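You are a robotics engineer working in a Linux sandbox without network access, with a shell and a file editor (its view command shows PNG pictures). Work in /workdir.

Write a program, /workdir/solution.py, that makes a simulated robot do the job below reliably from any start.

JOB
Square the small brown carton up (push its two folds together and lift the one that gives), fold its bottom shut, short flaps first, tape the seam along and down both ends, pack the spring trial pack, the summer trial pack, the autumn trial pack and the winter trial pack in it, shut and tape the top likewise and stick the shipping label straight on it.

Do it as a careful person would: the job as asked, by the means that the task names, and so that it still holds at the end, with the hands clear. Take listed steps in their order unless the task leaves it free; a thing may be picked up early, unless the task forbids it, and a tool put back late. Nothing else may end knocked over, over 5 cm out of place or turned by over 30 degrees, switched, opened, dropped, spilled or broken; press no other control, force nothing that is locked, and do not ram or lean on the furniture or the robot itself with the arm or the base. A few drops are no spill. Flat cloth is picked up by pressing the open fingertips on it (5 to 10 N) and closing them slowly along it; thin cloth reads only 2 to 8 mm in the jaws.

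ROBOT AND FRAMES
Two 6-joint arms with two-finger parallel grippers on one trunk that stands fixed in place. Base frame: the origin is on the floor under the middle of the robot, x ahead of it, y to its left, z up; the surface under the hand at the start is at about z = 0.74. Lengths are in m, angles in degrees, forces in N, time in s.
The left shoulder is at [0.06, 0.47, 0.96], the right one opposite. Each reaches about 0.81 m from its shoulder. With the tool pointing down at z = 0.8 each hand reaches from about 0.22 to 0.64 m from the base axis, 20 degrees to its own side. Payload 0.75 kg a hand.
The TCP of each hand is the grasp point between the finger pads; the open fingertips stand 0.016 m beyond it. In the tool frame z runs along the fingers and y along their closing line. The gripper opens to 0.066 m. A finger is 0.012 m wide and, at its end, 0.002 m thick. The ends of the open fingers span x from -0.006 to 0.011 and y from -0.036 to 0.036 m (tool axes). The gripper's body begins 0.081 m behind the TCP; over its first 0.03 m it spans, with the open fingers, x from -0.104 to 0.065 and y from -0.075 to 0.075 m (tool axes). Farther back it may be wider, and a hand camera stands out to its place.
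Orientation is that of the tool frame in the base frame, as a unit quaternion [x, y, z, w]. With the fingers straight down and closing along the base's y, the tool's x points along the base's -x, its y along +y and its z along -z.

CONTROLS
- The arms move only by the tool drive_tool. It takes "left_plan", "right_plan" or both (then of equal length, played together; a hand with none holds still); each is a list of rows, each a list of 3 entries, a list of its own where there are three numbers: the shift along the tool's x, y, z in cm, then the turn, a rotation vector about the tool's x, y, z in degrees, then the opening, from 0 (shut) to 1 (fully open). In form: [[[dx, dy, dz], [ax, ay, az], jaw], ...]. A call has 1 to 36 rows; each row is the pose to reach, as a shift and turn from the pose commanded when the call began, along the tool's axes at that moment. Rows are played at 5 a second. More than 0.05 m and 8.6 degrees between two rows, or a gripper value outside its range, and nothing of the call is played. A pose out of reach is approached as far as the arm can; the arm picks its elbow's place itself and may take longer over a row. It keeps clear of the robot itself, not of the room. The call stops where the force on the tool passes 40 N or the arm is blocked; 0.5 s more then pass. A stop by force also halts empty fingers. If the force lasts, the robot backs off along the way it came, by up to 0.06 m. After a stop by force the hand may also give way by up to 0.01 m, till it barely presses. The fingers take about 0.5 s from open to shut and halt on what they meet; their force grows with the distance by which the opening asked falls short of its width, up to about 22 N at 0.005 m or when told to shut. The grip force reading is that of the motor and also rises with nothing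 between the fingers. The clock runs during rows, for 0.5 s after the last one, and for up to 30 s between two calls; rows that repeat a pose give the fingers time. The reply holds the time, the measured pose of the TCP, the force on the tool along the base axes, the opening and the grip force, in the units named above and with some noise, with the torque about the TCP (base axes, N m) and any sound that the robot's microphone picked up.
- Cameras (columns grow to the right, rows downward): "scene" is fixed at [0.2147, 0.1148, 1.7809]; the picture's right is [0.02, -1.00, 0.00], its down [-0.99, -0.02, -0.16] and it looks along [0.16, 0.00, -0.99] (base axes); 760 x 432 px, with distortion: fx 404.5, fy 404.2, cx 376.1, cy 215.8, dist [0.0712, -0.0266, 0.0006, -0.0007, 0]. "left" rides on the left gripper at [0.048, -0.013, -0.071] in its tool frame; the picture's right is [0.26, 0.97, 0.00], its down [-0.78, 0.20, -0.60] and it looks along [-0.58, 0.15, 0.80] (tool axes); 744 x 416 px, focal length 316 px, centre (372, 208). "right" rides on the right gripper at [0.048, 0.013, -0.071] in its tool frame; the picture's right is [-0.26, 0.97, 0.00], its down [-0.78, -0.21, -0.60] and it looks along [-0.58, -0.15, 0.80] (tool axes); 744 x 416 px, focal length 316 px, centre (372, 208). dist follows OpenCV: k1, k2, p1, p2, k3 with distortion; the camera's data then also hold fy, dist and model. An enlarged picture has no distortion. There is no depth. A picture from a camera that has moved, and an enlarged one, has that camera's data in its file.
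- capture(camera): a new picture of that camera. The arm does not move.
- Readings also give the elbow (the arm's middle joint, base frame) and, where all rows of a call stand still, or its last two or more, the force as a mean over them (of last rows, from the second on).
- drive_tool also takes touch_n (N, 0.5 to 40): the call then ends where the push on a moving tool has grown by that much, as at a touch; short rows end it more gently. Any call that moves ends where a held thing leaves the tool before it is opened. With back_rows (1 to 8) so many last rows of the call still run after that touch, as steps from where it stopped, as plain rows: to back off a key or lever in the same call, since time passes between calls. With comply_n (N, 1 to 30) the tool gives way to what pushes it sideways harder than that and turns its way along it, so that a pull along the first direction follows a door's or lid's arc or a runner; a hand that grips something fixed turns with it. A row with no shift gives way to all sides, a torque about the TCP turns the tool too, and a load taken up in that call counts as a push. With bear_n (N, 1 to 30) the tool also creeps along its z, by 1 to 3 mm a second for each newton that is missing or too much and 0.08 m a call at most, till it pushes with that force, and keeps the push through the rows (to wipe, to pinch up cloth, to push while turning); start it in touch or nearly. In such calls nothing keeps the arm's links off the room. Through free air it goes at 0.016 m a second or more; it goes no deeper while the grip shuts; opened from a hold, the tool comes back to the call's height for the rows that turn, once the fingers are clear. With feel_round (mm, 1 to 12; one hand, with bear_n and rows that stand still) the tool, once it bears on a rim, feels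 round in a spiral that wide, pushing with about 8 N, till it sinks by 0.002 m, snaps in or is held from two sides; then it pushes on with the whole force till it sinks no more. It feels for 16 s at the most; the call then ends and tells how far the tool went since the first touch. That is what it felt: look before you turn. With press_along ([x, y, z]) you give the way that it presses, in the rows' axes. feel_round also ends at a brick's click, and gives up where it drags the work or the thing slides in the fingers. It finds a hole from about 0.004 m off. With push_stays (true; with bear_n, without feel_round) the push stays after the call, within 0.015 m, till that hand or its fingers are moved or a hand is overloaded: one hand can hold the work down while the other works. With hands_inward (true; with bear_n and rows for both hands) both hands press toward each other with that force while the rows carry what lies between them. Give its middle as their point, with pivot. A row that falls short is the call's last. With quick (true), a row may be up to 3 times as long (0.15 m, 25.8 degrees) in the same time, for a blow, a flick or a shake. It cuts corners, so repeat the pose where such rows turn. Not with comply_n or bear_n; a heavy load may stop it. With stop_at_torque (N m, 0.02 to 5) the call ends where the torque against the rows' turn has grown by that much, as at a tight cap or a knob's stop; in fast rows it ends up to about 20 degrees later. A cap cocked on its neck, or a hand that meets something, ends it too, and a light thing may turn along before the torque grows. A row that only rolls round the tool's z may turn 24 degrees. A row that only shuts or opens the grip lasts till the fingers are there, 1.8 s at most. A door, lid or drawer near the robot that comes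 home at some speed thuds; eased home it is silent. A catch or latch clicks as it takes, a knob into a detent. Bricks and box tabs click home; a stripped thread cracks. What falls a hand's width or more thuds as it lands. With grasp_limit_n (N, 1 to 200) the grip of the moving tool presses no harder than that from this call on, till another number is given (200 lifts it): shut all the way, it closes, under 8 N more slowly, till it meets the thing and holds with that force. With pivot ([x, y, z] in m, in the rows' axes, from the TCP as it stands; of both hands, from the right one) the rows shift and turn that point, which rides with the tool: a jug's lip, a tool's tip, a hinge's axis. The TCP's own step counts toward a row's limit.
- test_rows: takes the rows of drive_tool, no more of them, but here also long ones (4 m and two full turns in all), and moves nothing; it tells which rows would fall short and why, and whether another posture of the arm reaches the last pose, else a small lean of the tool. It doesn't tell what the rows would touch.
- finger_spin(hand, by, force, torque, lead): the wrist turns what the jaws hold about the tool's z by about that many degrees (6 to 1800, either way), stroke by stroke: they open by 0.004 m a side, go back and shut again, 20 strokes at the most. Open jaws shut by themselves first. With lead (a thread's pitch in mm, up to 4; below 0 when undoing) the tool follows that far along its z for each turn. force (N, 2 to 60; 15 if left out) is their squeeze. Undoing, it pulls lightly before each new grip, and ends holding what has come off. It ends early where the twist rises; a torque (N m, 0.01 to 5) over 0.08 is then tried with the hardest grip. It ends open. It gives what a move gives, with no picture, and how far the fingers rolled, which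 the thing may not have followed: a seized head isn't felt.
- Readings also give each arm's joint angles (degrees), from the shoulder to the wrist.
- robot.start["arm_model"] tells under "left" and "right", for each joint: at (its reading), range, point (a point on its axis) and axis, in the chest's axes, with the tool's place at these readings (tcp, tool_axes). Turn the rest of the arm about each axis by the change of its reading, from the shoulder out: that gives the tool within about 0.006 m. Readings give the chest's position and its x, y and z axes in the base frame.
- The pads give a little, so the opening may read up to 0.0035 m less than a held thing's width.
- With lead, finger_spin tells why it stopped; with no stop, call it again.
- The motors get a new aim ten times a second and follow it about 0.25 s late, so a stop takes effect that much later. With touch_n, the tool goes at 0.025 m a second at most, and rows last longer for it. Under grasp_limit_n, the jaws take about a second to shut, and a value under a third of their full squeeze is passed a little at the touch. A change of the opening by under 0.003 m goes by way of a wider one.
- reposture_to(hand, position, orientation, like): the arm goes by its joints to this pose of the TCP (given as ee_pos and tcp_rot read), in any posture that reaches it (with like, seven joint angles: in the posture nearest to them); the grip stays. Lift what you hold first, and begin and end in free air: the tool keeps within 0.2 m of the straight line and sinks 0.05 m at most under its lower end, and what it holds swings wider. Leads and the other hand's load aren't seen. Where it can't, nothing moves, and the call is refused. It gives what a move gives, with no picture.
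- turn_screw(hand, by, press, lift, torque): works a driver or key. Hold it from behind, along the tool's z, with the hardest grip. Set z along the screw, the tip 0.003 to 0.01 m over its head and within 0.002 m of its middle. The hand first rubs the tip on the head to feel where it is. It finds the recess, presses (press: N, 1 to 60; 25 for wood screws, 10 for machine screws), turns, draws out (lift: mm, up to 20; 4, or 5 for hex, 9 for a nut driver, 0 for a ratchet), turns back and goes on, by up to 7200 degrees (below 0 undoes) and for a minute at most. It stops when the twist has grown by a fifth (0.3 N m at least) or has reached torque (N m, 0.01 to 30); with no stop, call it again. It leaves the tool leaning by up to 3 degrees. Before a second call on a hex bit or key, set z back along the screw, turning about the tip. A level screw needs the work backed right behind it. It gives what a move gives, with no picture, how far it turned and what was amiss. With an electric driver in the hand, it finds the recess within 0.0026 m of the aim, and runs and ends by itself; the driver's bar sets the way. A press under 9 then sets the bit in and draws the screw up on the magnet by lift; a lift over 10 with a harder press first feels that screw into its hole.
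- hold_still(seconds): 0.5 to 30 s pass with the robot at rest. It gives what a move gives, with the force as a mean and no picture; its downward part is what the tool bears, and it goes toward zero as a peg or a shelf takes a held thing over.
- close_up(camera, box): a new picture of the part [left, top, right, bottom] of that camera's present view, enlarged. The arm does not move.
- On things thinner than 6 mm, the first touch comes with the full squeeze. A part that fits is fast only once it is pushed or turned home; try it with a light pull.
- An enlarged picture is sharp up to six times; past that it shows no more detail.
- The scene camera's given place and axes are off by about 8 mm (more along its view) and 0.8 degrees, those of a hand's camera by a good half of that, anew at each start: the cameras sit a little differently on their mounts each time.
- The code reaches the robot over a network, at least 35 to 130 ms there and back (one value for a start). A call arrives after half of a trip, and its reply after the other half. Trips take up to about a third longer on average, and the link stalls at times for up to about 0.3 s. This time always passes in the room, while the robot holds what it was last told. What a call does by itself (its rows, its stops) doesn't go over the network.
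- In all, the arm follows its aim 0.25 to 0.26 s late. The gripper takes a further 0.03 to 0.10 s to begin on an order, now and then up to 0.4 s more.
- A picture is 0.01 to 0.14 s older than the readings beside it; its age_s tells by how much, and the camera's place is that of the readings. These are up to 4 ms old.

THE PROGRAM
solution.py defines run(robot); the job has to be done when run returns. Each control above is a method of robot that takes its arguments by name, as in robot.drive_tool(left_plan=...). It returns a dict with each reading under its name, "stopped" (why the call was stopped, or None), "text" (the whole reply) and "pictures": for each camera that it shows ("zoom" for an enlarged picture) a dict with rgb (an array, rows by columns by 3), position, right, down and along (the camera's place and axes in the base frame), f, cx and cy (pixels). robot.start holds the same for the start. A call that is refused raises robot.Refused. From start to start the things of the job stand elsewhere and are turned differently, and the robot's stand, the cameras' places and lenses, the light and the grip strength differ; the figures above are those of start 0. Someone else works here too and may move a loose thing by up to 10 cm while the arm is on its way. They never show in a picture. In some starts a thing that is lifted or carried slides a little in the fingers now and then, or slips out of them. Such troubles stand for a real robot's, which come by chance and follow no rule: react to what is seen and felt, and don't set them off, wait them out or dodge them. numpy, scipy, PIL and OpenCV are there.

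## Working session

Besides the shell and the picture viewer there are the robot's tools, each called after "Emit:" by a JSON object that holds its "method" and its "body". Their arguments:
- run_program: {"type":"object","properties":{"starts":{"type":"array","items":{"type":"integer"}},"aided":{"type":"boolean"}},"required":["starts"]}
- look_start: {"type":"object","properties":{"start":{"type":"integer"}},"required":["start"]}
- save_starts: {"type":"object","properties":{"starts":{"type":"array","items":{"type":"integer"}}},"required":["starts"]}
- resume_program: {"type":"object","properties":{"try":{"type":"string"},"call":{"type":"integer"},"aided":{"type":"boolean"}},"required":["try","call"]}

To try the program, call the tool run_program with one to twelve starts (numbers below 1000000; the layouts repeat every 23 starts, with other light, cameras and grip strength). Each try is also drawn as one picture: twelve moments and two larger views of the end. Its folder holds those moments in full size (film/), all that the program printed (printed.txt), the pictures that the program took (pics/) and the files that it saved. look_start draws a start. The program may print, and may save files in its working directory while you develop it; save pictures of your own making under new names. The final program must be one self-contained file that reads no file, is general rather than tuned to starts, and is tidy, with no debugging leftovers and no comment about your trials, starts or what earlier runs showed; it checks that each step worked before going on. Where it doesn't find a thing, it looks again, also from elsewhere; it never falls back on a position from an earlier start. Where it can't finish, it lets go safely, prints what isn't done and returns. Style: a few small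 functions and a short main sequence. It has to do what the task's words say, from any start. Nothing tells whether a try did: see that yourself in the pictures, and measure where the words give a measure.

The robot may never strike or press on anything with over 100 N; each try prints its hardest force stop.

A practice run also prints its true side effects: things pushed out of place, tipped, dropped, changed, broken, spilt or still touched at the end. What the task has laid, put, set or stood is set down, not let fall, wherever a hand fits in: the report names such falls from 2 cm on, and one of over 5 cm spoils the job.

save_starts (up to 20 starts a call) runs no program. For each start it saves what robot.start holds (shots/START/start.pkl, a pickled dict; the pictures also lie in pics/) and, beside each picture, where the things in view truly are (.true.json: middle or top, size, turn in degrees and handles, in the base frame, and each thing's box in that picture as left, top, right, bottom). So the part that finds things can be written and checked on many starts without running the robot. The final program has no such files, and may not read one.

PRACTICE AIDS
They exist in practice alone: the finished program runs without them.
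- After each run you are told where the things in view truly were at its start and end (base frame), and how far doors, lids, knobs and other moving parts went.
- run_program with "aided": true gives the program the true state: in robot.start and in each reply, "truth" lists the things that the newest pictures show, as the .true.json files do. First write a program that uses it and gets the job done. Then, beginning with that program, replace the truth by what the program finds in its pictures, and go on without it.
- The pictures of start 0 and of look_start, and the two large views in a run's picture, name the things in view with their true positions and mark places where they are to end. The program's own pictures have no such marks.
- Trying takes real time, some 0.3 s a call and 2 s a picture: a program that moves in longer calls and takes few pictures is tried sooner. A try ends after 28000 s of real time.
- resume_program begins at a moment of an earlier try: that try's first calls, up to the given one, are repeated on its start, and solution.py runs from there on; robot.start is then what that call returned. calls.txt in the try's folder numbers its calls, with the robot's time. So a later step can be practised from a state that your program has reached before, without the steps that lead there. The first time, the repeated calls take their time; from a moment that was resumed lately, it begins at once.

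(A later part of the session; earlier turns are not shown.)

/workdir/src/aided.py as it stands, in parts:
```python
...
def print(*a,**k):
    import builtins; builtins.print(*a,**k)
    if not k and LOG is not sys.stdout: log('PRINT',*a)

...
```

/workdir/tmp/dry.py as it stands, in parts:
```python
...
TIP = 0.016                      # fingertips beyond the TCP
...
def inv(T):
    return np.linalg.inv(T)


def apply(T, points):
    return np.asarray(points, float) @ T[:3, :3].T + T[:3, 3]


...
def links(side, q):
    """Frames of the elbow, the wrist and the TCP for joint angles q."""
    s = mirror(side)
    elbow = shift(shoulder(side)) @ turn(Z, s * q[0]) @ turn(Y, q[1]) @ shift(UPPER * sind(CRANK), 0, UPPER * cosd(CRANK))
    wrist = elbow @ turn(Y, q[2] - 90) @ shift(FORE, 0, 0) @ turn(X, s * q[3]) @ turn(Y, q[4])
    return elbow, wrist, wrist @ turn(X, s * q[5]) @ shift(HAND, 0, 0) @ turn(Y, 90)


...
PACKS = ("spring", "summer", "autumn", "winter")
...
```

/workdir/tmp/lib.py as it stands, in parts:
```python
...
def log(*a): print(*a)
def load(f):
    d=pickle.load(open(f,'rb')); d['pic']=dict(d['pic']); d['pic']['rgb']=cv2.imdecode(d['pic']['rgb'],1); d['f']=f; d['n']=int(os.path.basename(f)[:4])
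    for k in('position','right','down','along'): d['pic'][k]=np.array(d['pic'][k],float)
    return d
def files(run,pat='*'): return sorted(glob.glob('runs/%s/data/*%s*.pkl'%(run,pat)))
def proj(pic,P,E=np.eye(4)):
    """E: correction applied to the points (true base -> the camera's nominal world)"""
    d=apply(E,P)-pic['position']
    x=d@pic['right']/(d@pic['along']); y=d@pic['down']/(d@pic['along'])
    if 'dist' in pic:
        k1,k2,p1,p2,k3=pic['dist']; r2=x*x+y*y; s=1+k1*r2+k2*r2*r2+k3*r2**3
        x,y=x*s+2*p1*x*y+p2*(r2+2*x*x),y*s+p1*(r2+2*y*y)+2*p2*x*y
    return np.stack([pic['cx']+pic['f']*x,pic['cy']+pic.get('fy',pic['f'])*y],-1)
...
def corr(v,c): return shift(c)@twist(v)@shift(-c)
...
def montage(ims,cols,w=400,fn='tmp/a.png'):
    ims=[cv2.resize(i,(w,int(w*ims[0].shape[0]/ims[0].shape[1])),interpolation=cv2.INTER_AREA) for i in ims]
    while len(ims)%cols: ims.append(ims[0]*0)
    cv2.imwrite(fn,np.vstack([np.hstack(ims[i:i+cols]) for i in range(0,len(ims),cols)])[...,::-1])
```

```bash
cd /workdir; cat src/dev.py; cat tmp/lib.py; cat tmp/c2.py; ls runs | tail -20; ls runs/086_start16/data | head -80
```

```text
# ================= development only
import pickle, time, os, sys, json
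np.set_printoptions(precision=4, suppress=True, linewidth=200)
LOG=open('log.txt','a') if os.path.basename(os.path.dirname(os.getcwd()))=='runs' else sys.stdout
def log(*a):
    print(*a,file=LOG); LOG.flush()
class Spy:
    def __init__(s,robot):
        s.g=None; s.r=robot; s.start=robot.start; s.Refused=robot.Refused; s.n=0; s.truth={}; s.note(robot.start); s.hist=[]
    def note(s,r):
        if 'truth' in r:
            s.now={t['name'].replace('small brown carton','C').strip():t for t in r['truth']}
            s.truth.update(s.now)
    def __getattr__(s,name):
        f=getattr(s.r,name)
        def call(**kw):
            if s.g is not None and s.n: snap(s.g,str(s.n))
            r=f(**kw); s.n+=1; s.note(r)
            s.hist.append((s.n,name,kw,{k:v for k,v in r.items() if k!='pictures'}))
            lines=[l for l in r['text'].split('\n') if not l.strip().startswith(('clock','left_','right_','chest','left j','right j','stops so far')) and l.strip() and 'times; it has' not in l]
            if (r.get('stopped') and 'as much as was asked' not in r['stopped']) or (not r.get('stopped') and lines and name not in('capture','close_up')): log('  #%d %s:'%(s.n,name),str(r.get('stopped') or '')[:90],'|',' / '.join(l[:200] for l in lines if l not in str(r.get('stopped')) and str(r.get('stopped')) not in l))
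            return r
        return call
Rig.warn=lambda s,side,worst,B,q: log('  LIMIT',side,round(worst,1),B[:3,3],q.round(0))
def show(g,h,tag=''):
    P=g.pose(h); A=g.aim[h]
    log(tag,h[0],'#%d t%.0f'%(g.robot.n,g.last['clock']),'p',P[:3,3],'e',((P-A)[:3,3]*1000).round(0),rotvec(P@inv(A)).round(1),'F',g.force(h),'M',g.last[h+'_moment'],'w',g.width(h),'q',g.angles(h).round(0))
def st(g,tag='',cap=False):
    if cap: g.look('scene')
    t=g.robot.now
    s=' '.join(''.join(w[0] for w in k.split()[1:])+'=%.0f'%v['now'] for k,v in sorted(t.items()) if 'now' in v and abs(v['now'])>=2 and k not in('C back wall','C right wall'))
    c=t.get('C')
    log(tag,'#%d'%g.robot.n,s,'|',(c['centre'],c['yaw'],c['tilt']) if c else None,'| F',g.force('left'),g.force('right'))
def project(pic,P):
    d=np.array(P,float)-pic['position']
    x=d@pic['right']/(d@pic['along']); y=d@pic['down']/(d@pic['along'])
    if 'dist' in pic:
        k1,k2,p1,p2,k3=pic['dist']; r2=x*x+y*y; s=1+k1*r2+k2*r2*r2+k3*r2**3
        x,y=x*s+2*p1*x*y+p2*(r2+2*x*x),y*s+p1*(r2+2*y*y)+2*p2*x*y
    return np.stack([pic['cx']+pic['f']*x,pic['cy']+pic.get('fy',pic['f'])*y],-1)
def peek(g,P,half=130,cam='scene'):
    pic=g.scene0 if cam=='scene' else g.look(cam)
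    u,v=project(pic,P); H,W=pic['rgb'].shape[:2]
    hw=half*(pic['f']/450 if cam=='scene' else 1); hh=hw*H/W
    u=np.clip(u,hw,W-hw); v=np.clip(v,hh,H-hh)
    return g.robot.close_up(camera=cam,box=[int(u-hw),int(v-hh),int(u+hw),int(v+hh)])
def snap(g,name,**extra):
    os.makedirs('ck',exist_ok=True)
    d={k:v for k,v in g.__dict__.items() if k not in('robot','scene0')}
    d['last']={k:v for k,v in d['last'].items() if k!='pictures'}
    pickle.dump((d,extra,g.robot.n,g.robot.truth,{k:(v if k!='rgb' else np.zeros(v.shape[:2]+(0,))) for k,v in g.scene0.items()}),open('ck/%s.pkl'%name,'wb'))
def checkpoint(g,name,**extra):
    snap(g,name,**extra); log('CK',name,'call',g.robot.n,'t',g.last['clock'])
def begin(robot,run=None,name=None):
    spy=Spy(robot)
    if run is None:
        g=Rig(spy); g.scene0=robot.start.get('pictures',{}).get('scene') or g.look('scene'); spy.g=g; return g,{}
    import glob
    d,extra,n,truth,scene0=pickle.load(open(glob.glob('/workdir/runs/%s*/ck/%s.pkl'%(run if isinstance(run,str) else '%03d_'%run,name))[0],'rb')); g=Rig.__new__(Rig); g.__dict__.update(d); g.robot=spy; spy.n=n; spy.truth={**truth,**spy.truth}
    g.scene0=scene0; spy.g=g; log('resumed at',n,'clock',g.last['clock'],robot.start.get('clock'))
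    return g,extra
def CF(g):
    t=g.robot.truth
    if 'C' in g.robot.now or 'C inside' not in g.robot.now:
        c=t['C']; return shift(c['centre'][0],c['centre'][1],0.74)@turn(Z,c['yaw'])
    c=t['C inside']; return shift(c['top'][0],c['top'][1],0.74)@turn(Z,c['yaw'])@shift(0,0.045,0)
def touch(g,h,d=(0,0,-0.05),n=6):
    return not g.go(h,shift(d)@g.aim[h],step=0.004,touch_n=n)
def watch(side,P,frm,d=0.25):
    """pose from which the hand's camera looks at P from the direction frm"""
    s=mirror(side); al=unit([-0.58,-0.15*s,0.80]); dn=unit([-0.78,-0.21*s,-0.60])
    cam=tool([0.048,0.013*s,-0.071],al,y=dn); frm=unit(frm)
    return tool(np.array(P)+d*frm,-frm,y=Z)@inv(cam)
def wall(g):
    t=g.robot.now
    for k in('C left wall','C right wall'):
        if k in t: return t[k]['now']
    if 'C back wall' in t: return 180-t['C back wall']['now']
    t=g.robot.truth
    return t['C left wall']['now']

def variant(options):
    import fcntl
    with open('/workdir/tmp/counter','a+') as f:
        fcntl.flock(f,fcntl.LOCK_EX); f.seek(0); n=len(f.read()); f.write('x')
    v=options[n%len(options)]; log('VARIANT',v,time.strftime('%H:%M:%S')); return v
ROLLER=np.array([0.106,-0.060,0])
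def gun_at(p,travel,phi):
    travel=unit(travel); down=-Z
    G=np.eye(4); G[:3,0]=cosd(phi)*down+sind(phi)*travel; G[:3,1]=sind(phi)*down-cosd(phi)*travel; G[:3,2]=np.cross(travel,down)
    G[:3,3]=np.array(p)-G[:3,:3]@ROLLER; return G
NAMES=('spring','summer','autumn','winter')
def TP(g,name):
    t=g.robot.truth[name]; return place(t['centre'][0],t['centre'][1],t['yaw'])
def clear_packs(g):
    for n in NAMES:
        g.look('scene') if n=='spring' else None
        P=TP(g,n+' trial pack'); o=outline(P,PACK,2)
        if o[:,1].min()<0.18 and o[:,0].min()<0.55:
            grip=take_pack(g,P); show(g,'left',n)
            if grip is None: log('MISSED',n); g.go('left',1.0); g.go('left',lifted(g.aim['left'],0.1)); continue
            S=free_spot([(TP(g,m+' trial pack'),PACK) for m in NAMES if m!=n]+[(TP(g,'label feeder'),[0.12,0.20])],grip)
            set_pack(g,S@grip); g.look('scene'); g.robot.truth[n+' trial pack']={'centre':S[:3,3],'yaw':heading(S[:3,0])}; log(n,'to',S[:2,3],heading(S[:3,0]),g.robot.now.get(n+' trial pack',{}).get('centre'))
def dump(g,*keys):
    for k,v in sorted(g.robot.now.items()):
        if k.startswith(keys or 'C'): log('   ',k,{a:b for a,b in v.items() if a not in('name','box','moves','shut_open','handles','size')})
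def stroke(g,side,ways,q=None):
    A=g.aim[side]; q=g.angles(side); w=99
    for B in ways:
        m,q=follow(side,between(A,B,0.02,5),q); w=min(w,m); A=B
    return w,q
def BF(g):
    t=g.robot.now
    if 'C' in t:
        c=t['C']; up=c['centre'][2]>0.83
        return place(c['centre'][0],c['centre'][1],c['yaw'],0.917 if up else 0.845)@shift(0,0.0768 if up else -0.0768,0)
    t=t.get('C inside') or g.robot.truth['C inside']
    return place(t['top'][0],t['top'][1],t['yaw'],0.917 if t['top'][2]>0.88 else 0.845)
class Dry:
    """kinematic stand-in for the robot"""
    Refused=Exception; n=0
    def __init__(s,aim=None,q=None):
        s.aim=aim or {h:finger(PARK[h],0,10) for h in SIDES}; s.q=q or {h:joints(h,s.aim[h],np.array([0,0,90,0,60,0.])) for h in SIDES}
        s.w={h:0.066 for h in SIDES}; s.t=0; s.verbose=False; s.start=s.reply()
    def reply(s):
        r={'clock':s.t,'text':'','stopped':None,'pictures':{'scene':{'rgb':np.zeros((432,760,3)),'position':np.array([.2,0,1.8]),'right':-Y,'down':-X,'along':-Z,'f':400,'cx':380,'cy':216}}}
        for h in SIDES:
            r.update({h+'_ee_pos':s.aim[h][:3,3].tolist(),h+'_tcp_rot':Rotation.from_matrix(s.aim[h][:3,:3]).as_quat().tolist(),h+'_joint angles':np.insert(s.q[h],2,0).tolist(),h+'_gripper_width':s.w[h],h+'_ft_force':[0,0,0],h+'_moment':[0,0,0]})
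        return r
    def drive_tool(s,**kw):
        out=''
        for h in SIDES:
            rows=kw.get(h+'_plan')
            if not rows: continue
            n=len(rows)
            A=s.aim[h]; worst=99; fast=0; low=99
            for d,a,j in rows:
                T=A@twist([*(np.array(d)/100),*a]); q=joints(h,T,s.q[h]); worst=min(worst,margin(q))
                if q is not None: fast=max(fast,np.abs(q-s.q[h]).max()); s.q[h]=q; low=min(low,q[2])
            s.aim[h]=T; s.w[h]=j*JAW
            out+=' %s m%.0f f%.0f e%.0f %s'%(h[0],worst,fast,low,s.q[h].round(0).astype(int))
        s.t+=n/5+0.5; print('  dry t%.0f'%s.t,out); return s.reply()
    def reposture_to(s,hand,position,orientation,like):
        T=shift(position); T[:3,:3]=Rotation.from_quat(orientation).as_matrix(); s.aim[hand]=T; s.q[hand]=joints(hand,T,np.delete(like,2)); print('  repose',hand,s.q[hand].round(0)); return s.reply()
    def capture(s,**k): return s.reply()
    close_up=hold_still=capture
def dry(): return Rig(Dry())
def GF(g):
    t=g.robot.truth['red tape gun']; return place(t['centre'][0],t['centre'][1],t['yaw'],0.769)@shift(0.036,0.008,0)
def hold(beta): return tool([-0.078,-0.024,0],[sind(beta),0,-cosd(beta)],x=X)
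def gunlog(g):
    t=g.robot.now.get('red tape gun'); return t and (t['centre'],t['yaw'],t['tilt'],t['handles'])
def gun_true(g):
    t=g.robot.truth['red tape gun']; c=np.array(t['centre']); d=np.array(t['handles'][0])-c
    y=(g.pose('right')@inv(hold(45)))[:3,1]
    A=tool(c,d,y=y); R=tool([-0.036,-0.008,0],[-0.0943,-0.0167,0],y=Y)
    return A@inv(R)
def roller(g,B):
    G=inv(B)@gun_true(g); return 'roller',apply(G,ROLLER),'phi %.0f side %.0f'%(heading([-G[2,0],-G[0,0]]),np.degrees(np.arcsin(G[2,2])))
import sys,os,glob,pickle,json
os.chdir('/workdir')
exec(''.join(open('src/%s.py'%n).read() for n in ('core','things','rig','eye','job') if os.path.exists('src/%s.py'%n)))
np.set_printoptions(precision=4, suppress=True, linewidth=200)
def log(*a): print(*a)
def load(f):
    d=pickle.load(open(f,'rb')); d['pic']=dict(d['pic']); d['pic']['rgb']=cv2.imdecode(d['pic']['rgb'],1); d['f']=f; d['n']=int(os.path.basename(f)[:4])
    for k in('position','right','down','along'): d['pic'][k]=np.array(d['pic'][k],float)
    return d
def files(run,pat='*'): return sorted(glob.glob('runs/%s/data/*%s*.pkl'%(run,pat)))
def proj(pic,P,E=np.eye(4)):
    """E: correction applied to the points (true base -> the camera's nominal world)"""
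    d=apply(E,P)-pic['position']
    x=d@pic['right']/(d@pic['along']); y=d@pic['down']/(d@pic['along'])
    if 'dist' in pic:
        k1,k2,p1,p2,k3=pic['dist']; r2=x*x+y*y; s=1+k1*r2+k2*r2*r2+k3*r2**3
        x,y=x*s+2*p1*x*y+p2*(r2+2*x*x),y*s+p1*(r2+2*y*y)+2*p2*x*y
    return np.stack([pic['cx']+pic['f']*x,pic['cy']+pic.get('fy',pic['f'])*y],-1)
def rpose(last,s):
    T=shift(last[s+'_ee_pos']); T[:3,:3]=Rotation.from_quat(last[s+'_tcp_rot']).as_matrix(); return T
def rq(last,s): return np.delete(np.array(last[s+'_joint angles'],float),2)
CUBE=np.array([[a,b,c] for a in(-.5,.5) for b in(-.5,.5) for c in(-.5,.5)])
def corr(v,c): return shift(c)@twist(v)@shift(-c)
def truecam(run,verbose=False):
    fn='runs/%s/truecam.npy'%run
    if os.path.exists(fn) and not verbose: return np.load(fn)
    obs=[]; k=run.split('start')[1]
    pic=json.load(open('shots/%s/pics/000_scene.json'%k))
    for a in('position','right','down','along'): pic[a]=np.array(pic[a],float)
    for t in json.load(open('shots/%s/pics/000_scene.true.json'%k))['things']:
        if 'box' in t and len(t.get('size',''))==3 and t.get('tilt',0)<=2 and t['name'] not in('red tape gun','leaflet'):
            obs.append((pic,apply(place(*t['centre'][:2],t['yaw'],t['centre'][2]),CUBE*t['size']),np.array(t['box'],float),t['name']))
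    c=obs[0][0]['position']
    def res(v):
        E=corr(v,c); r=[]
        for pic,P,b,n in obs:
            uv=proj(pic,P,E); e=(np.r_[uv.min(0),uv.max(0)]-b)/pic['f']*1000*np.linalg.norm(P[0]-c)
            e[(b<=1)|(b>=np.array([757,429,757,429]))]=0; r.append(e)
        return np.r_[np.concatenate(r),v[:3]/0.008,v[3:]/0.6]
    s=least_squares(res,np.zeros(6),loss='cauchy',f_scale=1.5,x_scale=[.01,.01,.01,1,1,1])
    if verbose: print(run,len(obs),s.x,'med',np.median(np.abs(s.fun)).round(2),'shift at table',(1000*(apply(corr(s.x,c),[0.38,0,0.85])-[0.38,0,0.85])).round(1),'cam',c)
    if verbose>1: print(np.c_[s.fun[:-6].reshape(-1,4).round(1)],[o[3] for o in obs])
    np.save(fn,corr(s.x,c)); return corr(s.x,c)
def montage(ims,cols,w=400,fn='tmp/a.png'):
    ims=[cv2.resize(i,(w,int(w*ims[0].shape[0]/ims[0].shape[1])),interpolation=cv2.INTER_AREA) for i in ims]
    while len(ims)%cols: ims.append(ims[0]*0)
    cv2.imwrite(fn,np.vstack([np.hstack(ims[i:i+cols]) for i in range(0,len(ims),cols)])[...,::-1])
exec(open('/workdir/tmp/lib.py').read())
def wedge(a=0.0135,b=0.0155,L=0.03): return np.array([[sx*x,sy*y,z] for sx in(-1,1) for sy in(-1,1) for x,y,z in((0.006,0.002,TIP),(a,b,TIP-L))])
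def findtip(pic,T,W=wedge()):
    im=cv2.GaussianBlur(pic['rgb'].astype(np.float32),(0,0),1.2); g=np.log(im.mean(2)+1.2*np.ptp(im,axis=2)+8)
    P=proj(pic,apply(T,W)); t=proj(pic,apply(T,[0,0,TIP])); mm=pic['f']/np.linalg.norm(T[:3,3]-pic['position'])/1000
    hull=cv2.convexHull(P.astype(np.float32),returnPoints=False)[:,0]; c=P.mean(0); pts=[]
    for i,j in zip(hull,np.roll(hull,-1)):
        if W[i,2]<0 and W[j,2]<0: continue
        e=P[j]-P[i]; n=unit([e[1],-e[0]]); n*=np.sign(n@(P[i]-c)); L=np.linalg.norm(e)/mm
        for s in (np.arange(max(1,int(L*2)))+.5)/max(1,int(L*2)):
            p=P[i]+s*e; pts.append((*p,*n,np.exp(-np.linalg.norm(p-t)/mm/18)))
    pts=np.array(pts); R=int(32*mm); best=None
    gx=cv2.Sobel(g,cv2.CV_32F,1,0)*mm/4; gy=cv2.Sobel(g,cv2.CV_32F,0,1)*mm/4; m=np.hypot(gx,gy)+0.25; gx/=m; gy/=m
    K=np.zeros((2,)+g.shape,np.float32); u=np.clip(np.round(pts[:,:2]).astype(int),0,[g.shape[1]-1,g.shape[0]-1])
    for k in(0,1): np.add.at(K[k],(u[:,1],u[:,0]),pts[:,2+k]*pts[:,4]/pts[:,4].sum())
    x0,y0=u.min(0); x1,y1=u.max(0)+1
    S=sum(cv2.matchTemplate(np.pad(G,R)[y0:y1+2*R,x0:x1+2*R],k[y0:y1,x0:x1],cv2.TM_CCORR) for G,k in zip((gx,gy),K))
    S=cv2.GaussianBlur(S,(0,0),1); iy,ix=np.unravel_index(S.argmax(),S.shape); d=np.array([ix-R,iy-R])
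    return t+d,S.max(),P[hull]+d
if __name__=='__main__':
  obs={}; ims=[]
  for r in sorted(glob.glob('runs/086_*')):
    run=r[5:]; obs[run]=[]
    for f in files(run,'calleft')+files(run,'calright'):
        d=load(f); s=d['tag'][3:]; T=rpose(d['last'],s); p,sc,H=findtip(d['pic'],T); im=d['pic']['rgb'].copy()
        cv2.polylines(im,[H.round().astype(np.int32)],True,(255,0,0),1); u,v=np.clip(p.astype(int),[70,70],[680,352]); im=im[v-70:v+70,u-70:u+70].copy(); cv2.putText(im,'%.2f'%sc,(2,14),0,.55,(255,255,0),2)
        if run[9:] in('16','8','10'): ims.append(im)
        del d['pic']['rgb']; obs[run].append((s,rq(d['last'],s),T,d['pic'],p,sc))
    print(run,np.array([o[5] for o in obs[run]]).round(2))
  pickle.dump(obs,open('tmp/calobs.pkl','wb')); montage(ims,10,140)
083_start14
083_start20
083_start8
084_start1
084_start10
084_start14
084_start20
084_start8
085_start1
085_start10
085_start20
085_start8
086_start1
086_start10
086_start12
086_start16
086_start19
086_start21
086_start4
086_start8
0002_cal0.pkl
0004_calleft.pkl
0005_calright.pkl
0007_calleft.pkl
0008_calright.pkl
0010_calleft.pkl
0011_calright.pkl
0013_calleft.pkl
0014_calright.pkl
0016_calleft.pkl
0017_calright.pkl
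0019_calleft.pkl
0020_calright.pkl
0022_calleft.pkl
0023_calright.pkl
0025_calleft.pkl
0026_calright.pkl
0028_calleft.pkl
0029_calright.pkl
0032_calleft.pkl
0033_calright.pkl
0035_scene.pkl
0036_label.pkl
0039_handpack.pkl
0055_scene.pkl
0058_handpack.pkl
0071_scene.pkl
0072_tube.pkl
0073_scene.pkl
0074_tube.pkl
0076_tube.pkl
0085_scene.pkl
0086_tube.pkl
0088_tube.pkl
0105_note.pkl
0107_note.pkl
0109_note.pkl
0111_note.pkl
0113_note.pkl
0115_note.pkl
0117_note.pkl
0119_note.pkl
0123_scene.pkl
0124_tube.pkl
0126_tube.pkl
0131_note.pkl
0133_note.pkl
0135_note.pkl
0137_note.pkl
0139_note.pkl
0141_note.pkl
0144_note.pkl
0147_note.pkl
0149_note.pkl
0156_scene.pkl
0157_tube.pkl
0158_scene.pkl
0159_tube.pkl
0161_tube.pkl
0167_note.pkl
0169_note.pkl
0171_note.pkl
0177_note.pkl
0179_note.pkl
0181_note.pkl
0184_note.pkl
0187_tube.pkl
0188_scene.pkl
0189_tube.pkl
0191_tube.pkl
0200_box.pkl
0202_box.pkl
0205_note.pkl
0209_note.pkl
0217_box.pkl
0219_box.pkl
0226_box.pkl
0228_box.pkl
0231_note.pkl
0235_note.pkl
```

```bash
cd /workdir; sed -i 's/mm=pic\[.f.\]\/np.linalg.norm(T\[:3,3\]-pic\[.position.\])\/1000/mm=float(pic["f"]\/np.linalg.norm(T[:3,3]-pic["position"])\/1000)/' tmp/c2.py; time python3 tmp/c2.py
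```

```text
086_start1 [0.72 0.7  0.66 0.68 0.59 0.35 0.6  0.52 0.59 0.53 0.73 0.76 0.69 0.74 0.6  0.22 0.62 0.6  0.63 0.65]Traceback (most recent call last):
  File "/workdir/tmp/c2.py", line 25, in <module>
    d=load(f); s=d['tag'][3:]; T=rpose(d['last'],s); p,sc,H=findtip(d['pic'],T); im=d['pic']['rgb'].copy()
                                                            ~~~~~~~^^^^^^^^^^^^
  File "/workdir/tmp/c2.py", line 14, in findtip
    K=np.zeros((2,)+g.shape,np.float32); u=np.clip(np.round(pts[:,:2]).astype(int),0,[g.shape[1]-1,g.shape[0]-1])
                                                            ~~~^^^^^^
IndexError: too many indices for array: array is 1-dimensional, but 2 were indexed

real	0m3.396s
user	0m3.013s
sys	0m0.399s
```

```bash
cd /workdir; sed -i 's/    pts=np.array(pts); R=int/    if not pts: return t,0.0,P[hull]\n    pts=np.array(pts); R=int/' tmp/c2.py; time python3 tmp/c2.py
```

```text
086_start1 [0.72 0.7  0.66 0.68 0.59 0.35 0.6  0.52 0.59 0.53 0.73 0.76 0.69 0.74 0.6  0.22 0.62 0.6  0.63 0.65]
086_start10 [0.72 0.3  0.42 0.32 0.21 0.24 0.6  0.45 0.59 0.48 0.   0.67 0.56 0.   0.63 0.   0.32 0.   0.64 0.  ]
086_start12 [0.62 0.54 0.38 0.61 0.58 0.69 0.57 0.49 0.39 0.48 0.69 0.65 0.44 0.64 0.61 0.73 0.63 0.59 0.69 0.53]
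086_start16 [0.74 0.71 0.65 0.61 0.57 0.59 0.51 0.65 0.57 0.48 0.76 0.67 0.61 0.7  0.62 0.81 0.58 0.49 0.43 0.45]
086_start19 [0.64 0.75 0.66 0.59 0.54 0.39 0.45 0.56 0.59 0.57 0.76 0.75 0.55 0.75 0.68 0.44 0.6  0.52 0.56 0.58]
086_start21 [0.7  0.64 0.3  0.7  0.55 0.66 0.51 0.7  0.42 0.53 0.63 0.53 0.45 0.68 0.56 0.64 0.58 0.63 0.59 0.48]
086_start4 [0.55 0.34 0.54 0.31 0.35 0.25 0.53 0.6  0.57 0.49 0.   0.49 0.42 0.54 0.   0.   0.58 0.   0.55 0.  ]
086_start8 [0.69 0.55 0.47 0.62 0.45 0.66 0.26 0.67 0.5  0.56 0.75 0.76 0.61 0.28 0.64 0.43 0.62 0.58 0.35 0.47]
real	0m15.018s
user	0m13.564s
sys	0m1.599s
```

View /workdir/tmp/a.png

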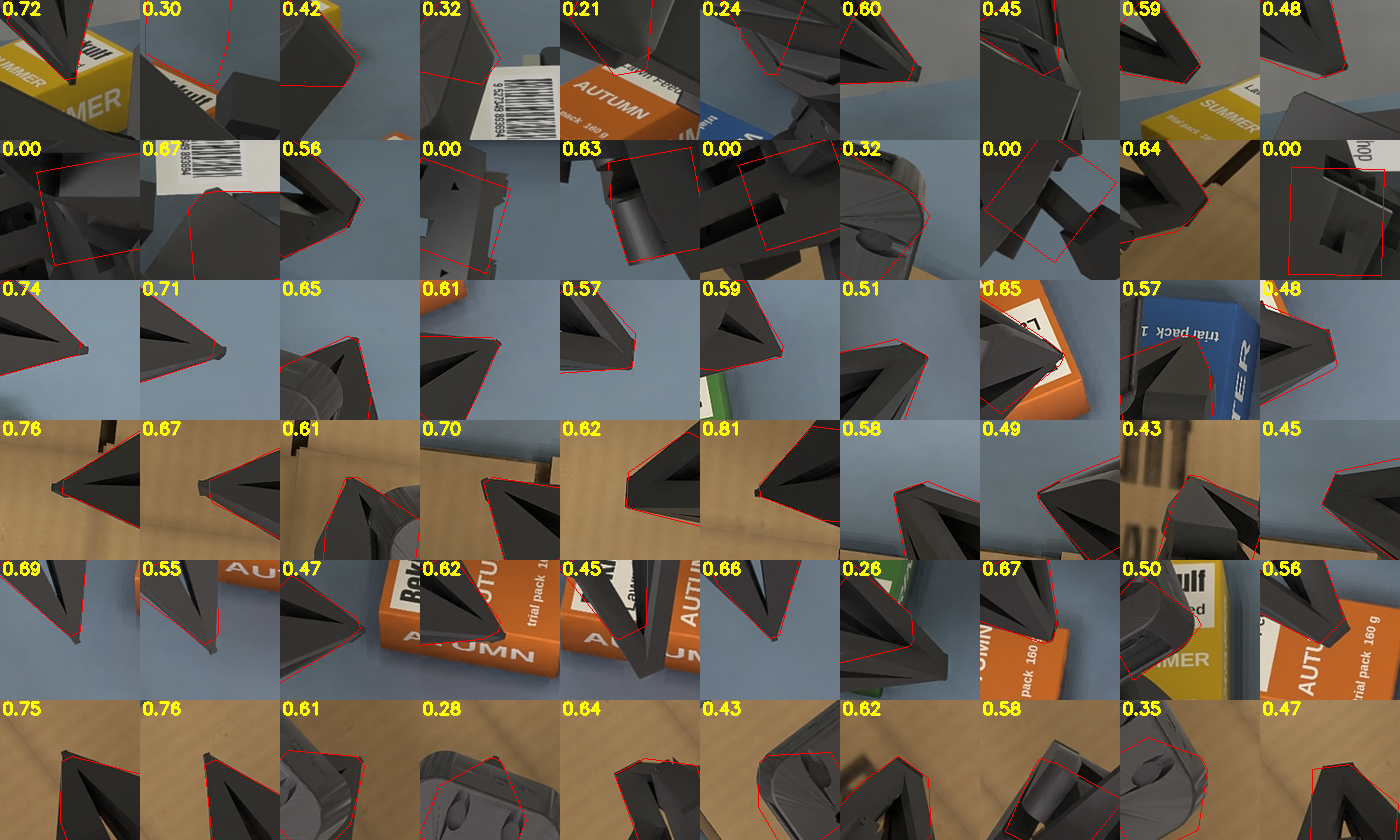

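```bash
cd /workdir; cat > tmp/c3.py <<'EOF'
exec(open('/workdir/tmp/lib.py').read())
obs=pickle.load(open('tmp/calobs.pkl','rb'))
# how well does links() reproduce the read pose
for run,O in list(obs.items())[:3]:
    e=np.array([1000*(links(s,q)[2][:3,3]-T[:3,3]) for s,q,T,pic,p,sc in O]); print(run,e[:10].mean(0),e[:10].std(0),e[10:].mean(0),e[10:].std(0))
def true_pose(s,q,T,dq): return links(s,q+dq)[2]@inv(links(s,q)[2])@T
for run,O in obs.items():
    O=[o for o in O if o[5]>0.45]; c=O[0][3]['position']
    def res(v,prior=True):
        E=corr(v[:6],c); r=[]
        for s,q,T,pic,p,sc in O:
            P=apply(true_pose(s,q,T,v[6:12] if s=='left' else v[12:18]),[0,0,TIP])
            r.append((proj(pic,P,E)-p)/pic['f']*1000*np.linalg.norm(P-c))
        r=np.array(r)
        return np.r_[r.ravel()/1.5,v[:3]/0.008,v[3:6]/0.6,v[6:]/np.tile([.6,.6,.6,1.5,1.5,1.5],2)] if prior else r
    s=least_squares(res,np.zeros(18),loss='soft_l1',x_scale=np.r_[[.01]*3,[1]*15])
    print(run,'cam',c.round(2),(s.x[:3]*1000).round(0),s.x[3:6].round(2),'L',s.x[6:12].round(1),'R',s.x[12:].round(1))
    print('   before',[tuple(x) for x in res(np.zeros(18),False).round().astype(int).tolist()])
    print('   after ',[tuple(x) for x in res(s.x,False).round().astype(int).tolist()],''.join(o[0][0] for o in O))
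EOF
python3 tmp/c3.py
```

```text
086_start1 [ 0.0881 -0.0736 -0.0648] [0.2203 0.2889 0.4652] [0.177  0.1532 0.0557] [0.284  0.2446 0.2194]
086_start10 [ 0.2281 -0.0575 -0.1114] [0.2466 0.2497 0.2749] [ 0.0453  0.0966 -0.1957] [0.2388 0.2121 0.3005]
086_start12 [ 0.2102 -0.2717  0.0567] [0.2169 0.2738 0.2765] [ 0.1803  0.0744 -0.0699] [0.2869 0.2879 0.3164]
086_start1 cam [ 0.31 -0.04  1.84] [2. 1. 2.] [0.1  0.19 0.79] L [ 0.7 -0.   0.1 -0.5 -1.3 -0. ] R [-0.3  0.1 -0.1 -0.2  0.9 -0. ]
   before [(3, -3), (4, -5), (0, -12), (4, -11), (2, -5), (-1, -10), (4, -1), (-2, -11), (2, -3), (1, 0), (0, 1), (-2, 4), (1, 5), (4, -3), (4, 9), (2, 1), (-3, 5), (3, 3)]
   after  [(0, 0), (2, 0), (1, -1), (1, 0), (0, -3), (-4, 1), (1, 1), (0, 0), (-2, 1), (0, 0), (-2, 0), (0, -1), (0, 0), (1, -3), (4, 3), (-1, 0), (0, 0), (0, 1)] lllllllllrrrrrrrrr
086_start10 cam [ 0.15 -0.72  1.38] [-0. 15.  3.] [ 0.23  0.29 -0.18] L [-0.1 -0.1 -0.3  0.2  0.6  0. ] R [ 2.7 -0.1 -1.   0.6 -1.3 -0. ]
   before [(5, 16), (2, 18), (1, 14), (3, 13), (-32, 23), (32, 24), (21, -10), (23, 28)]
   after  [(1, 1), (0, 1), (-1, -2), (-1, -1), (-52, 2), (3, 0), (1, -36), (0, 0)] llllrrrr
086_start12 cam [-0.07  0.13  2.09] [ 6. -2. 11.] [-0.15 -0.31  0.33] L [-0.1  0.2  0.4 -0.4 -2.3  0. ] R [-0.2 -0.1 -0.2 -0.3 -0.2  0. ]
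   before [(4, 20), (4, 17), (2, 6), (4, 18), (5, 20), (-1, 7), (9, 22), (8, 19), (-2, 22), (-2, 21), (0, 21), (0, 20), (-4, 22), (4, 23), (-3, 23), (-1, 21), (-1, 24)]
   after  [(-1, 0), (0, 1), (1, -1), (-1, -2), (1, -1), (-1, 1), (2, 1), (1, 1), (0, 1), (-1, 0), (0, 0), (1, -2), (-3, 0), (4, 1), (-1, 0), (0, -1), (0, 2)] llllllllrrrrrrrrr
086_start16 cam [0.16 0.01 1.77] [ 1. -6. 20.] [-0.68  0.53  0.63] L [ 0.4  0.2  0.4 -1.4 -1.2 -0. ] R [-0.9 -0.  -0.1  2.5 -0.3  0. ]
   before [(-10, -8), (-10, -11), (-17, -13), (-14, -14), (-11, -11), (-9, -9), (-18, -13), (-10, -6), (-16, -12), (-12, -7), (-20, 8), (-24, 12), (-26, -3), (-26, 4), (-18, 5), (-21, 5), (-28, 6), (-23, 7), (-22, 13)]
   after  [(0, 0), (2, 0), (0, -1), (0, 0), (-1, -3), (2, 0), (-4, 1), (1, 1), (0, -1), (-1, 1), (0, 0), (-2, 1), (0, -2), (-1, 0), (2, -3), (-3, 0), (3, 2), (-1, 0), (1, 3)] llllllllllrrrrrrrrr
086_start19 cam [ 0.26 -0.11  1.75] [ 4. -2.  4.] [-0.38  0.6  -0.32] L [-0.7  0.2 -0.   0.4 -0.1  0. ] R [-0.6  0.2  0.2  0.8  0.3 -0. ]
   before [(-5, -2), (-5, 1), (-2, -3), (-4, -2), (8, 1), (-8, -4), (-4, -3), (-3, -5), (-8, -1), (-8, -7), (-10, -6), (-11, -12), (-12, -9), (-6, -10), (-11, -7), (-11, -11), (-10, -16), (-10, -5)]
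   after  [(0, 0), (0, 1), (2, 0), (-1, 0), (13, 3), (-5, -1), (0, 0), (0, -1), (-3, 0), (-1, 0), (0, 0), (0, -1), (0, 0), (2, -2), (1, 5), (-2, -1), (0, -1), (0, 2)] lllllllllrrrrrrrrr
086_start21 cam [0.12 0.1  1.76] [ 8. -0.  3.] [ 0.    0.64 -0.2 ] L [-1.   0.4  0.9  0.3  1.  -0. ] R [-0.8  0.   0.3  2.9  0.8  0. ]
   before [(5, -4), (7, 0), (10, 0), (4, -7), (8, -5), (8, -1), (6, -8), (7, -2), (-3, 5), (-8, 12), (-11, 6), (-3, 1), (-3, 2), (-12, 3), (-4, 0), (-13, -7), (-4, 7)]
   after  [(0, 0), (1, 1), (0, 0), (-2, -2), (2, 0), (-1, 0), (0, 0), (1, 1), (-1, 1), (-2, 1), (0, 1), (0, -2), (-2, 0), (2, 0), (0, 0), (0, -2), (2, 1)] llllllllrrrrrrrrr
086_start4 cam [ 0.26 -0.7   1.41] [-0.  3.  3.] [0.85 0.15 0.49] L [ 0.6  0.2  0.2 -1.4  0.5  0. ] R [ 1.3  0.1  0.6  1.3 -1.1 -0. ]
   before [(23, 13), (13, 16), (15, 15), (17, 12), (14, 20), (17, 9), (15, 14), (25, -3), (20, 11), (17, 9)]
   after  [(3, 2), (0, -1), (0, 0), (-1, 0), (0, 1), (0, -2), (-1, 1), (3, -11), (1, 3), (-2, -1)] llllllrrrr
086_start8 cam [ 0.19 -0.24  1.79] [-4. -9. -0.] [-0.02  1.25 -0.35] L [ 0.9 -0.1 -0.4 -2.3 -1.1  0. ] R [ 0.4  0.5 -0.1 -0.6 -2.3 -0. ]
   before [(15, -22), (20, -26), (11, -32), (17, -31), (15, -19), (10, -23), (24, 30), (14, -24), (10, -20), (13, -22), (27, -17), (12, -21), (26, -20), (11, -29), (10, -22)]
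   after  [(0, -1), (1, 1), (-1, -1), (0, -1), (-1, 1), (-2, 0), (15, 56), (0, 0), (0, 0), (-1, 0), (1, 0), (0, 0), (0, 4), (0, -8), (-1, 1)] llllllllrrrrrrr
```

```bash
cd /workdir; cat > tmp/v1.py <<'EOF'
exec(open('/workdir/tmp/lib.py').read())
import collections
ims=[]
for run in ('086_start16','086_start10','086_start8','086_start1'):
    got={}
    for f in files(run,'box')+files(run,'tube'):
        d=load(f)
        if d['tag']=='box': k=(d['state'],d['guess'][2,3]>0.88)
        else:
            t=d['now']; a=t.get('C left wall',t.get('C right wall',{'now':0}))['now']; k=('tube',0 if a<8 else 1 if a<60 else 2)
        got.setdefault(k,d)
    for k in [('tube',1),('tube',2),('open',True),('folded',True),('shut',True)]:
        ims.append(got[k]['pic']['rgb'] if k in got else np.zeros((432,760,3),np.uint8))
    print(run,got[('tube',1)]['pic']['rgb'].shape,got[('tube',1)]['pic']['f'])
montage(ims,5,380)
EOF
python3 tmp/v1.py; python3 - <<'EOF'
import json,glob,numpy as np
z=[]
for f in glob.glob('/workdir/shots/*/pics/000_scene.true.json'):
    for t in json.load(open(f))['things']:
        if 'trial pack' in t['name']: z.append((t['centre'][2],*t['size']))
z=np.array(z); print(z.min(0),z.max(0))
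t=json.load(open('/workdir/shots/3/pics/000_scene.true.json'))['things']
for a in t: print({k:v for k,v in a.items() if k not in('box',)})
EOF
```

```text
086_start16 (434, 760, 3) 1042.7
086_start10 (434, 760, 3) 1047.2
086_start8 (434, 760, 3) 1045.8
086_start1 (434, 760, 3) 1048.2
[0.76  0.052 0.09  0.04 ] [0.76  0.052 0.09  0.04 ]
{'name': 'spring trial pack', 'centre': [0.444, 0.108, 0.76], 'size': [0.052, 0.09, 0.04], 'yaw': -13.0, 'tilt': 0, 'foot_top_z': [0.74, 0.78]}
{'name': 'small brown carton inside', 'top': [0.454, -0.094, 0.818], 'size': [0.208, 0.138], 'yaw': -93.0}
{'name': 'summer trial pack', 'centre': [0.333, 0.234, 0.76], 'size': [0.052, 0.09, 0.04], 'yaw': -126.0, 'tilt': 0, 'foot_top_z': [0.74, 0.78]}
{'name': 'autumn trial pack', 'centre': [0.416, 0.394, 0.76], 'size': [0.052, 0.09, 0.04], 'yaw': -137.0, 'tilt': 0, 'foot_top_z': [0.74, 0.78]}
{'name': 'winter trial pack', 'centre': [0.555, 0.07, 0.76], 'size': [0.052, 0.09, 0.04], 'yaw': 83.0, 'tilt': 0, 'foot_top_z': [0.74, 0.78]}
{'name': 'shipping label', 'centre': [0.565, 0.259, 0.815], 'size': [0.076, 0.114, 0.0], 'yaw': -80.0, 'tilt': 0, 'foot_top_z': [0.814, 0.816]}
{'name': 'label feeder', 'centre': [0.59, 0.264, 0.777], 'size': [0.12, 0.118, 0.075], 'yaw': -80.0, 'tilt': 0, 'foot_top_z': [0.74, 0.815]}
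{'name': 'small brown carton left bottom flap', 'centre': [0.416, -0.056, 0.748], 'handles': [[0.385, -0.079, 0.749]], 'moves': 'turns', 'axis': [-0.05, -1.0, 0.03], 'pivot': [0.454, -0.058, 0.748], 'now': 0.0, 'shut_open': [90.0, 0.0]}
{'name': 'small brown carton front bottom flap', 'centre': [0.41, -0.091, 0.742], 'handles': [[0.382, -0.054, 0.742]], 'moves': 'turns', 'axis': [0.05, 1.0, 0.0], 'pivot': [0.448, -0.093, 0.742], 'now': 0.0, 'shut_open': [90.0, 0.0]}
{'name': 'small brown carton back bottom flap', 'centre': [0.402, -0.241, 0.751], 'handles': [[0.371, -0.275, 0.751]], 'moves': 'turns', 'axis': [-0.05, -1.0, 0.0], 'pivot': [0.441, -0.243, 0.751], 'now': 0.0, 'shut_open': [90.0, 0.0]}
{'name': 'small brown carton left wall', 'centre': [0.5, -0.061, 0.748], 'moves': 'turns', 'axis': [-1.0, 0.05, 0.0], 'pivot': [0.497, -0.136, 0.749], 'now': 2.0, 'shut_open': [90.0, 0.0]}
{'name': 'small brown carton back wall', 'centre': [0.491, -0.245, 0.751], 'moves': 'turns', 'axis': [-1.0, 0.05, 0.0], 'pivot': [0.486, -0.355, 0.749], 'now': 178.0, 'shut_open': [90.0, 0.0]}
{'name': 'small brown carton left top flap', 'centre': [0.585, -0.065, 0.748], 'handles': [[0.615, -0.066, 0.748]], 'moves': 'turns', 'axis': [0.05, 1.0, -0.03], 'pivot': [0.547, -0.063, 0.748], 'now': 0.0, 'shut_open': [90.0, 0.0]}
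{'name': 'small brown carton front top flap', 'centre': [0.587, -0.1, 0.742], 'handles': [[0.617, -0.102, 0.742]], 'moves': 'turns', 'axis': [-0.05, -1.0, 0.0], 'pivot': [0.549, -0.098, 0.742], 'now': 0.0, 'shut_open': [90.0, 0.0]}
```

View /workdir/tmp/a.png

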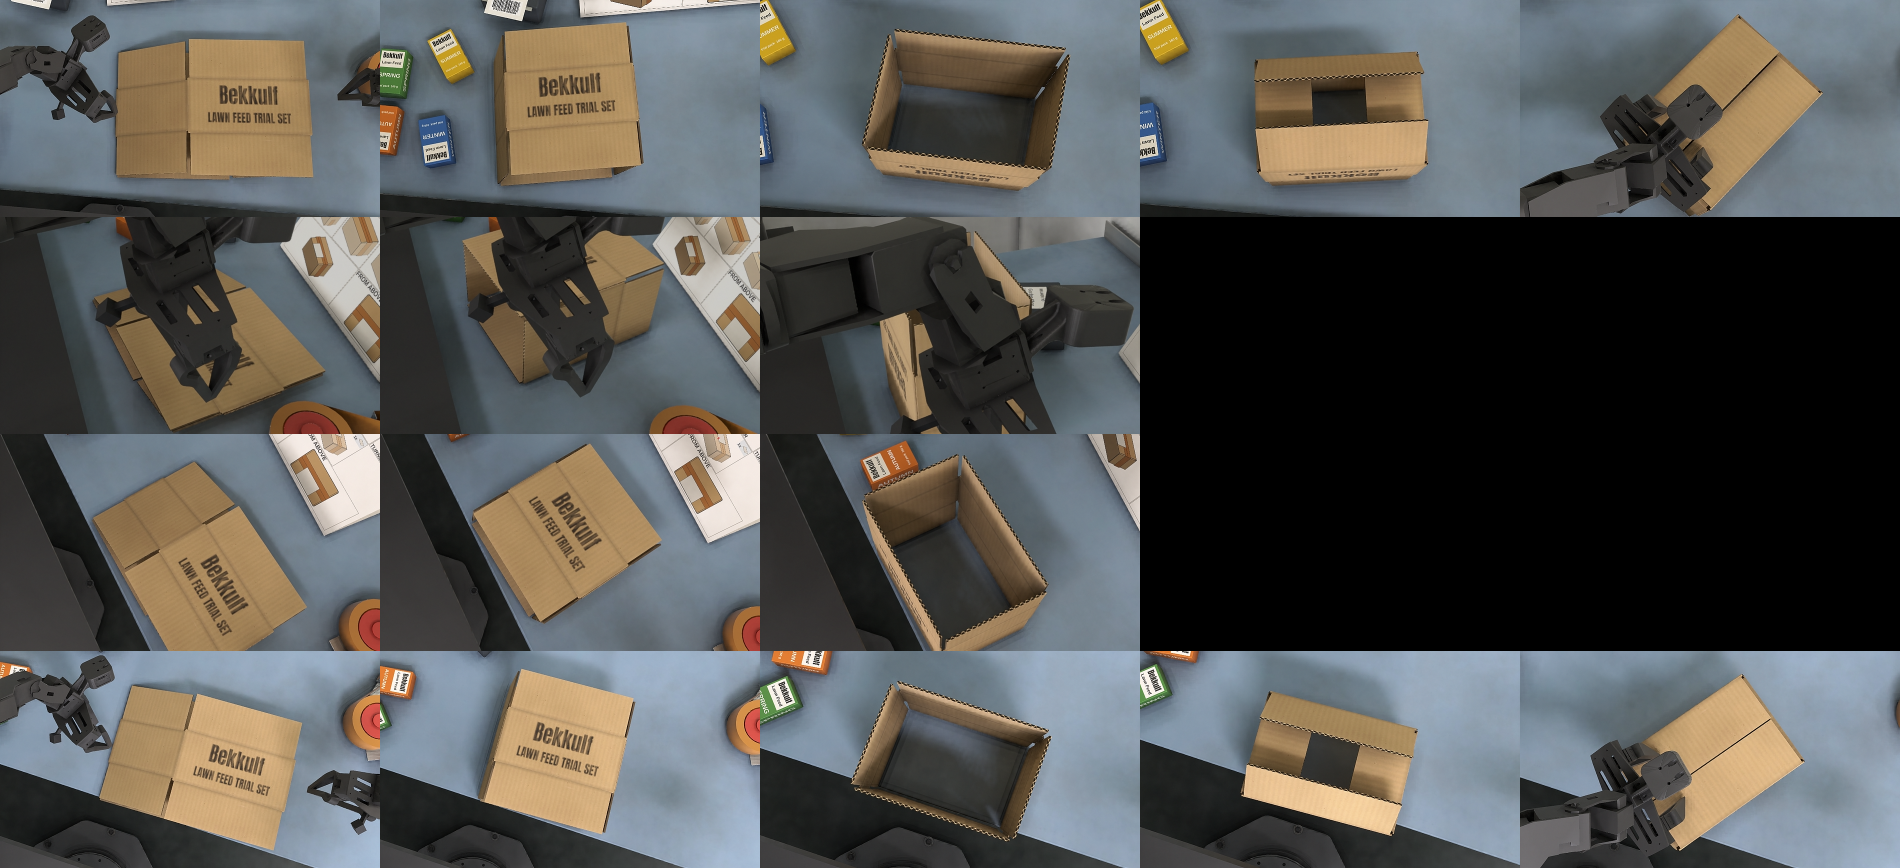

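```bash
cd /workdir; cat >> tmp/lib.py <<'EOF'
def shot(k):
    d=pickle.load(open('shots/%s/start.pkl'%k,'rb')); pic=dict(d['pictures']['scene'])
    for a in('position','right','down','along'): pic[a]=np.array(pic[a],float)
    T={t['name'].replace('small brown carton','C').strip():t for t in json.load(open('shots/%s/pics/000_scene.true.json'%k))['things']}
    return d,pic,T
SHOTS=sorted(int(os.path.basename(p)) for p in glob.glob('shots/*'))
EOF
cat > tmp/col.py <<'EOF'
exec(open('/workdir/tmp/lib.py').read())
def samp(pic,P):
    uv=proj(pic,P).round().astype(int); ok=(uv>=0).all(1)&(uv<[760,432]).all(1); return pic['rgb'][uv[ok,1],uv[ok,0]].astype(float)
def chroma(c): c=np.log(c+2); return np.stack([c[...,0]-c[...,1],c[...,2]-c[...,1]],-1)
rows=[]
pts={}
for k in SHOTS:
    d,pic,T=shot(k); g=np.array([[x,y,0.74] for x in np.arange(0.33,0.6,0.01) for y in np.arange(-0.6,0.45,0.01)])
    c=samp(pic,g); ch=chroma(c); tab=c[(ch[:,1]-ch[:,0]>0.15)&(c.mean(1)>45)]; tab=np.median(tab,0); r=[k,*tab,*chroma(tab)]
    pts.setdefault('table',[]).append((chroma(tab),np.zeros(2)))
    for n in ['C left wall']+[p+' trial pack' for p in PACKS]+['red tape gun','shipping label']:
        if n not in T: continue
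        t=T[n]; P=np.array(t['centre'])+np.array([[x,y,0.02*('pack' in n)] for x in np.arange(-0.04,0.04,0.002) for y in np.arange(-0.04,0.04,0.002)])
        c=samp(pic,P); c=c[c.max(1)>50]
        if len(c)<200: continue
        ch=chroma(c)-chroma(tab); s=np.linalg.norm(ch-[0.15,-0.12],axis=1)
        if n=='red tape gun': s=ch[:,0]
        if n=='shipping label': s=c.sum(1)
        m=np.median(c[s>=np.percentile(s,85 if n[0]!='C' else 20)],0); pts.setdefault(n,[]).append((chroma(m),chroma(m)-chroma(tab),m.max()/tab.max()))
    rows.append(r)
rows=np.array(rows); print('table rgb',np.percentile(rows[:,1:],[0,10,50,90,100],axis=0).round(2))
for n,v in pts.items():
    if n=='table': continue
    a=np.array([[*x[0],*x[1],x[2]] for x in v]); print(n,len(v)); print(np.percentile(a,[3,15,50,85,97],axis=0).T.round(2).tolist())
EOF
python3 tmp/col.py
```

```text
table rgb [[ 53.    61.    66.    -0.24   0.05]
 [ 73.    86.6   97.8   -0.18   0.06]
 [101.   115.   128.    -0.14   0.09]
 [116.   135.4  149.8   -0.1    0.14]
 [155.   173.   187.    -0.08   0.18]]
C left wall 69
[[0.06, 0.15, 0.2, 0.24, 0.26], [-0.46, -0.43, -0.39, -0.34, -0.06], [0.17, 0.32, 0.34, 0.36, 0.37], [-0.53, -0.5, -0.49, -0.47, -0.16], [0.52, 0.96, 1.07, 1.16, 1.26]]
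spring trial pack 69
[[-0.58, -0.5, -0.45, -0.41, -0.35], [-0.82, -0.76, -0.7, -0.65, -0.57], [-0.36, -0.34, -0.32, -0.29, -0.24], [-0.92, -0.84, -0.81, -0.76, -0.68], [0.64, 0.79, 0.86, 0.91, 0.95]]
summer trial pack 69
[[0.1, 0.17, 0.21, 0.25, 0.27], [-1.67, -1.51, -1.39, -1.28, -1.14], [0.3, 0.33, 0.35, 0.37, 0.4], [-1.81, -1.6, -1.5, -1.38, -1.25], [1.09, 1.36, 1.47, 1.59, 1.77]]
autumn trial pack 69
[[0.47, 0.55, 0.61, 0.66, 0.69], [-1.06, -0.97, -0.9, -0.81, -0.55], [0.65, 0.72, 0.75, 0.77, 0.8], [-1.14, -1.06, -1.0, -0.93, -0.67], [1.03, 1.24, 1.35, 1.47, 1.67]]
winter trial pack 69
[[-0.61, -0.54, -0.48, -0.43, -0.33], [0.35, 0.38, 0.43, 0.47, 0.51], [-0.42, -0.38, -0.35, -0.31, -0.18], [0.29, 0.31, 0.33, 0.35, 0.38], [0.85, 0.94, 1.04, 1.1, 1.16]]
shipping label 69
[[-0.06, -0.02, 0.02, 0.04, 0.06], [-0.09, -0.08, -0.05, -0.0, 0.01], [0.13, 0.14, 0.15, 0.17, 0.18], [-0.17, -0.16, -0.14, -0.13, -0.08], [1.52, 1.66, 1.81, 1.91, 2.19]]
red tape gun 1
[[0.93, 0.93, 0.93, 0.93, 0.93], [-0.14, -0.14, -0.14, -0.14, -0.14], [1.04, 1.04, 1.04, 1.04, 1.04], [-0.22, -0.22, -0.22, -0.22, -0.22], [1.3, 1.3, 1.3, 1.3, 1.3]]
```

```bash
cd /workdir; cat > tmp/v2.py <<'EOF'
exec(open('/workdir/tmp/lib.py').read())
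ims=[]
for run in ('086_start16','086_start10','086_start4','086_start21'):
    ims.append(load(files(run,'cal0')[0])['pic']['rgb'])
for run in ('086_start16','086_start1','086_start21'):
    ims.append(load(files(run,'_gun')[0])['pic']['rgb'])
ims.append(load(files('086_start16','_label')[0])['pic']['rgb'])
for run in ('086_start16','086_start1','086_start21'):
    ims.append(load(files(run,'handgun')[0])['pic']['rgb'])
ims.append(load(files('086_start16','handpack')[0])['pic']['rgb'])
montage(ims,4,475)
EOF
python3 tmp/v2.py; grep -l "tape gun" shots/*/pics/000_scene.true.json | wc -l; grep -h "gun" shots/1[0-9]/pics/000_scene.true.json | head -3 | cut -c1-300; python3 -c "
import json
for k in (10,11,12):
  for t in json.load(open('/workdir/shots/%d/pics/000_scene.true.json'%k))['things']:
    if 'gun' in t['name'] or 'leaf' in t['name']: print(t)"
```

```text
1
```

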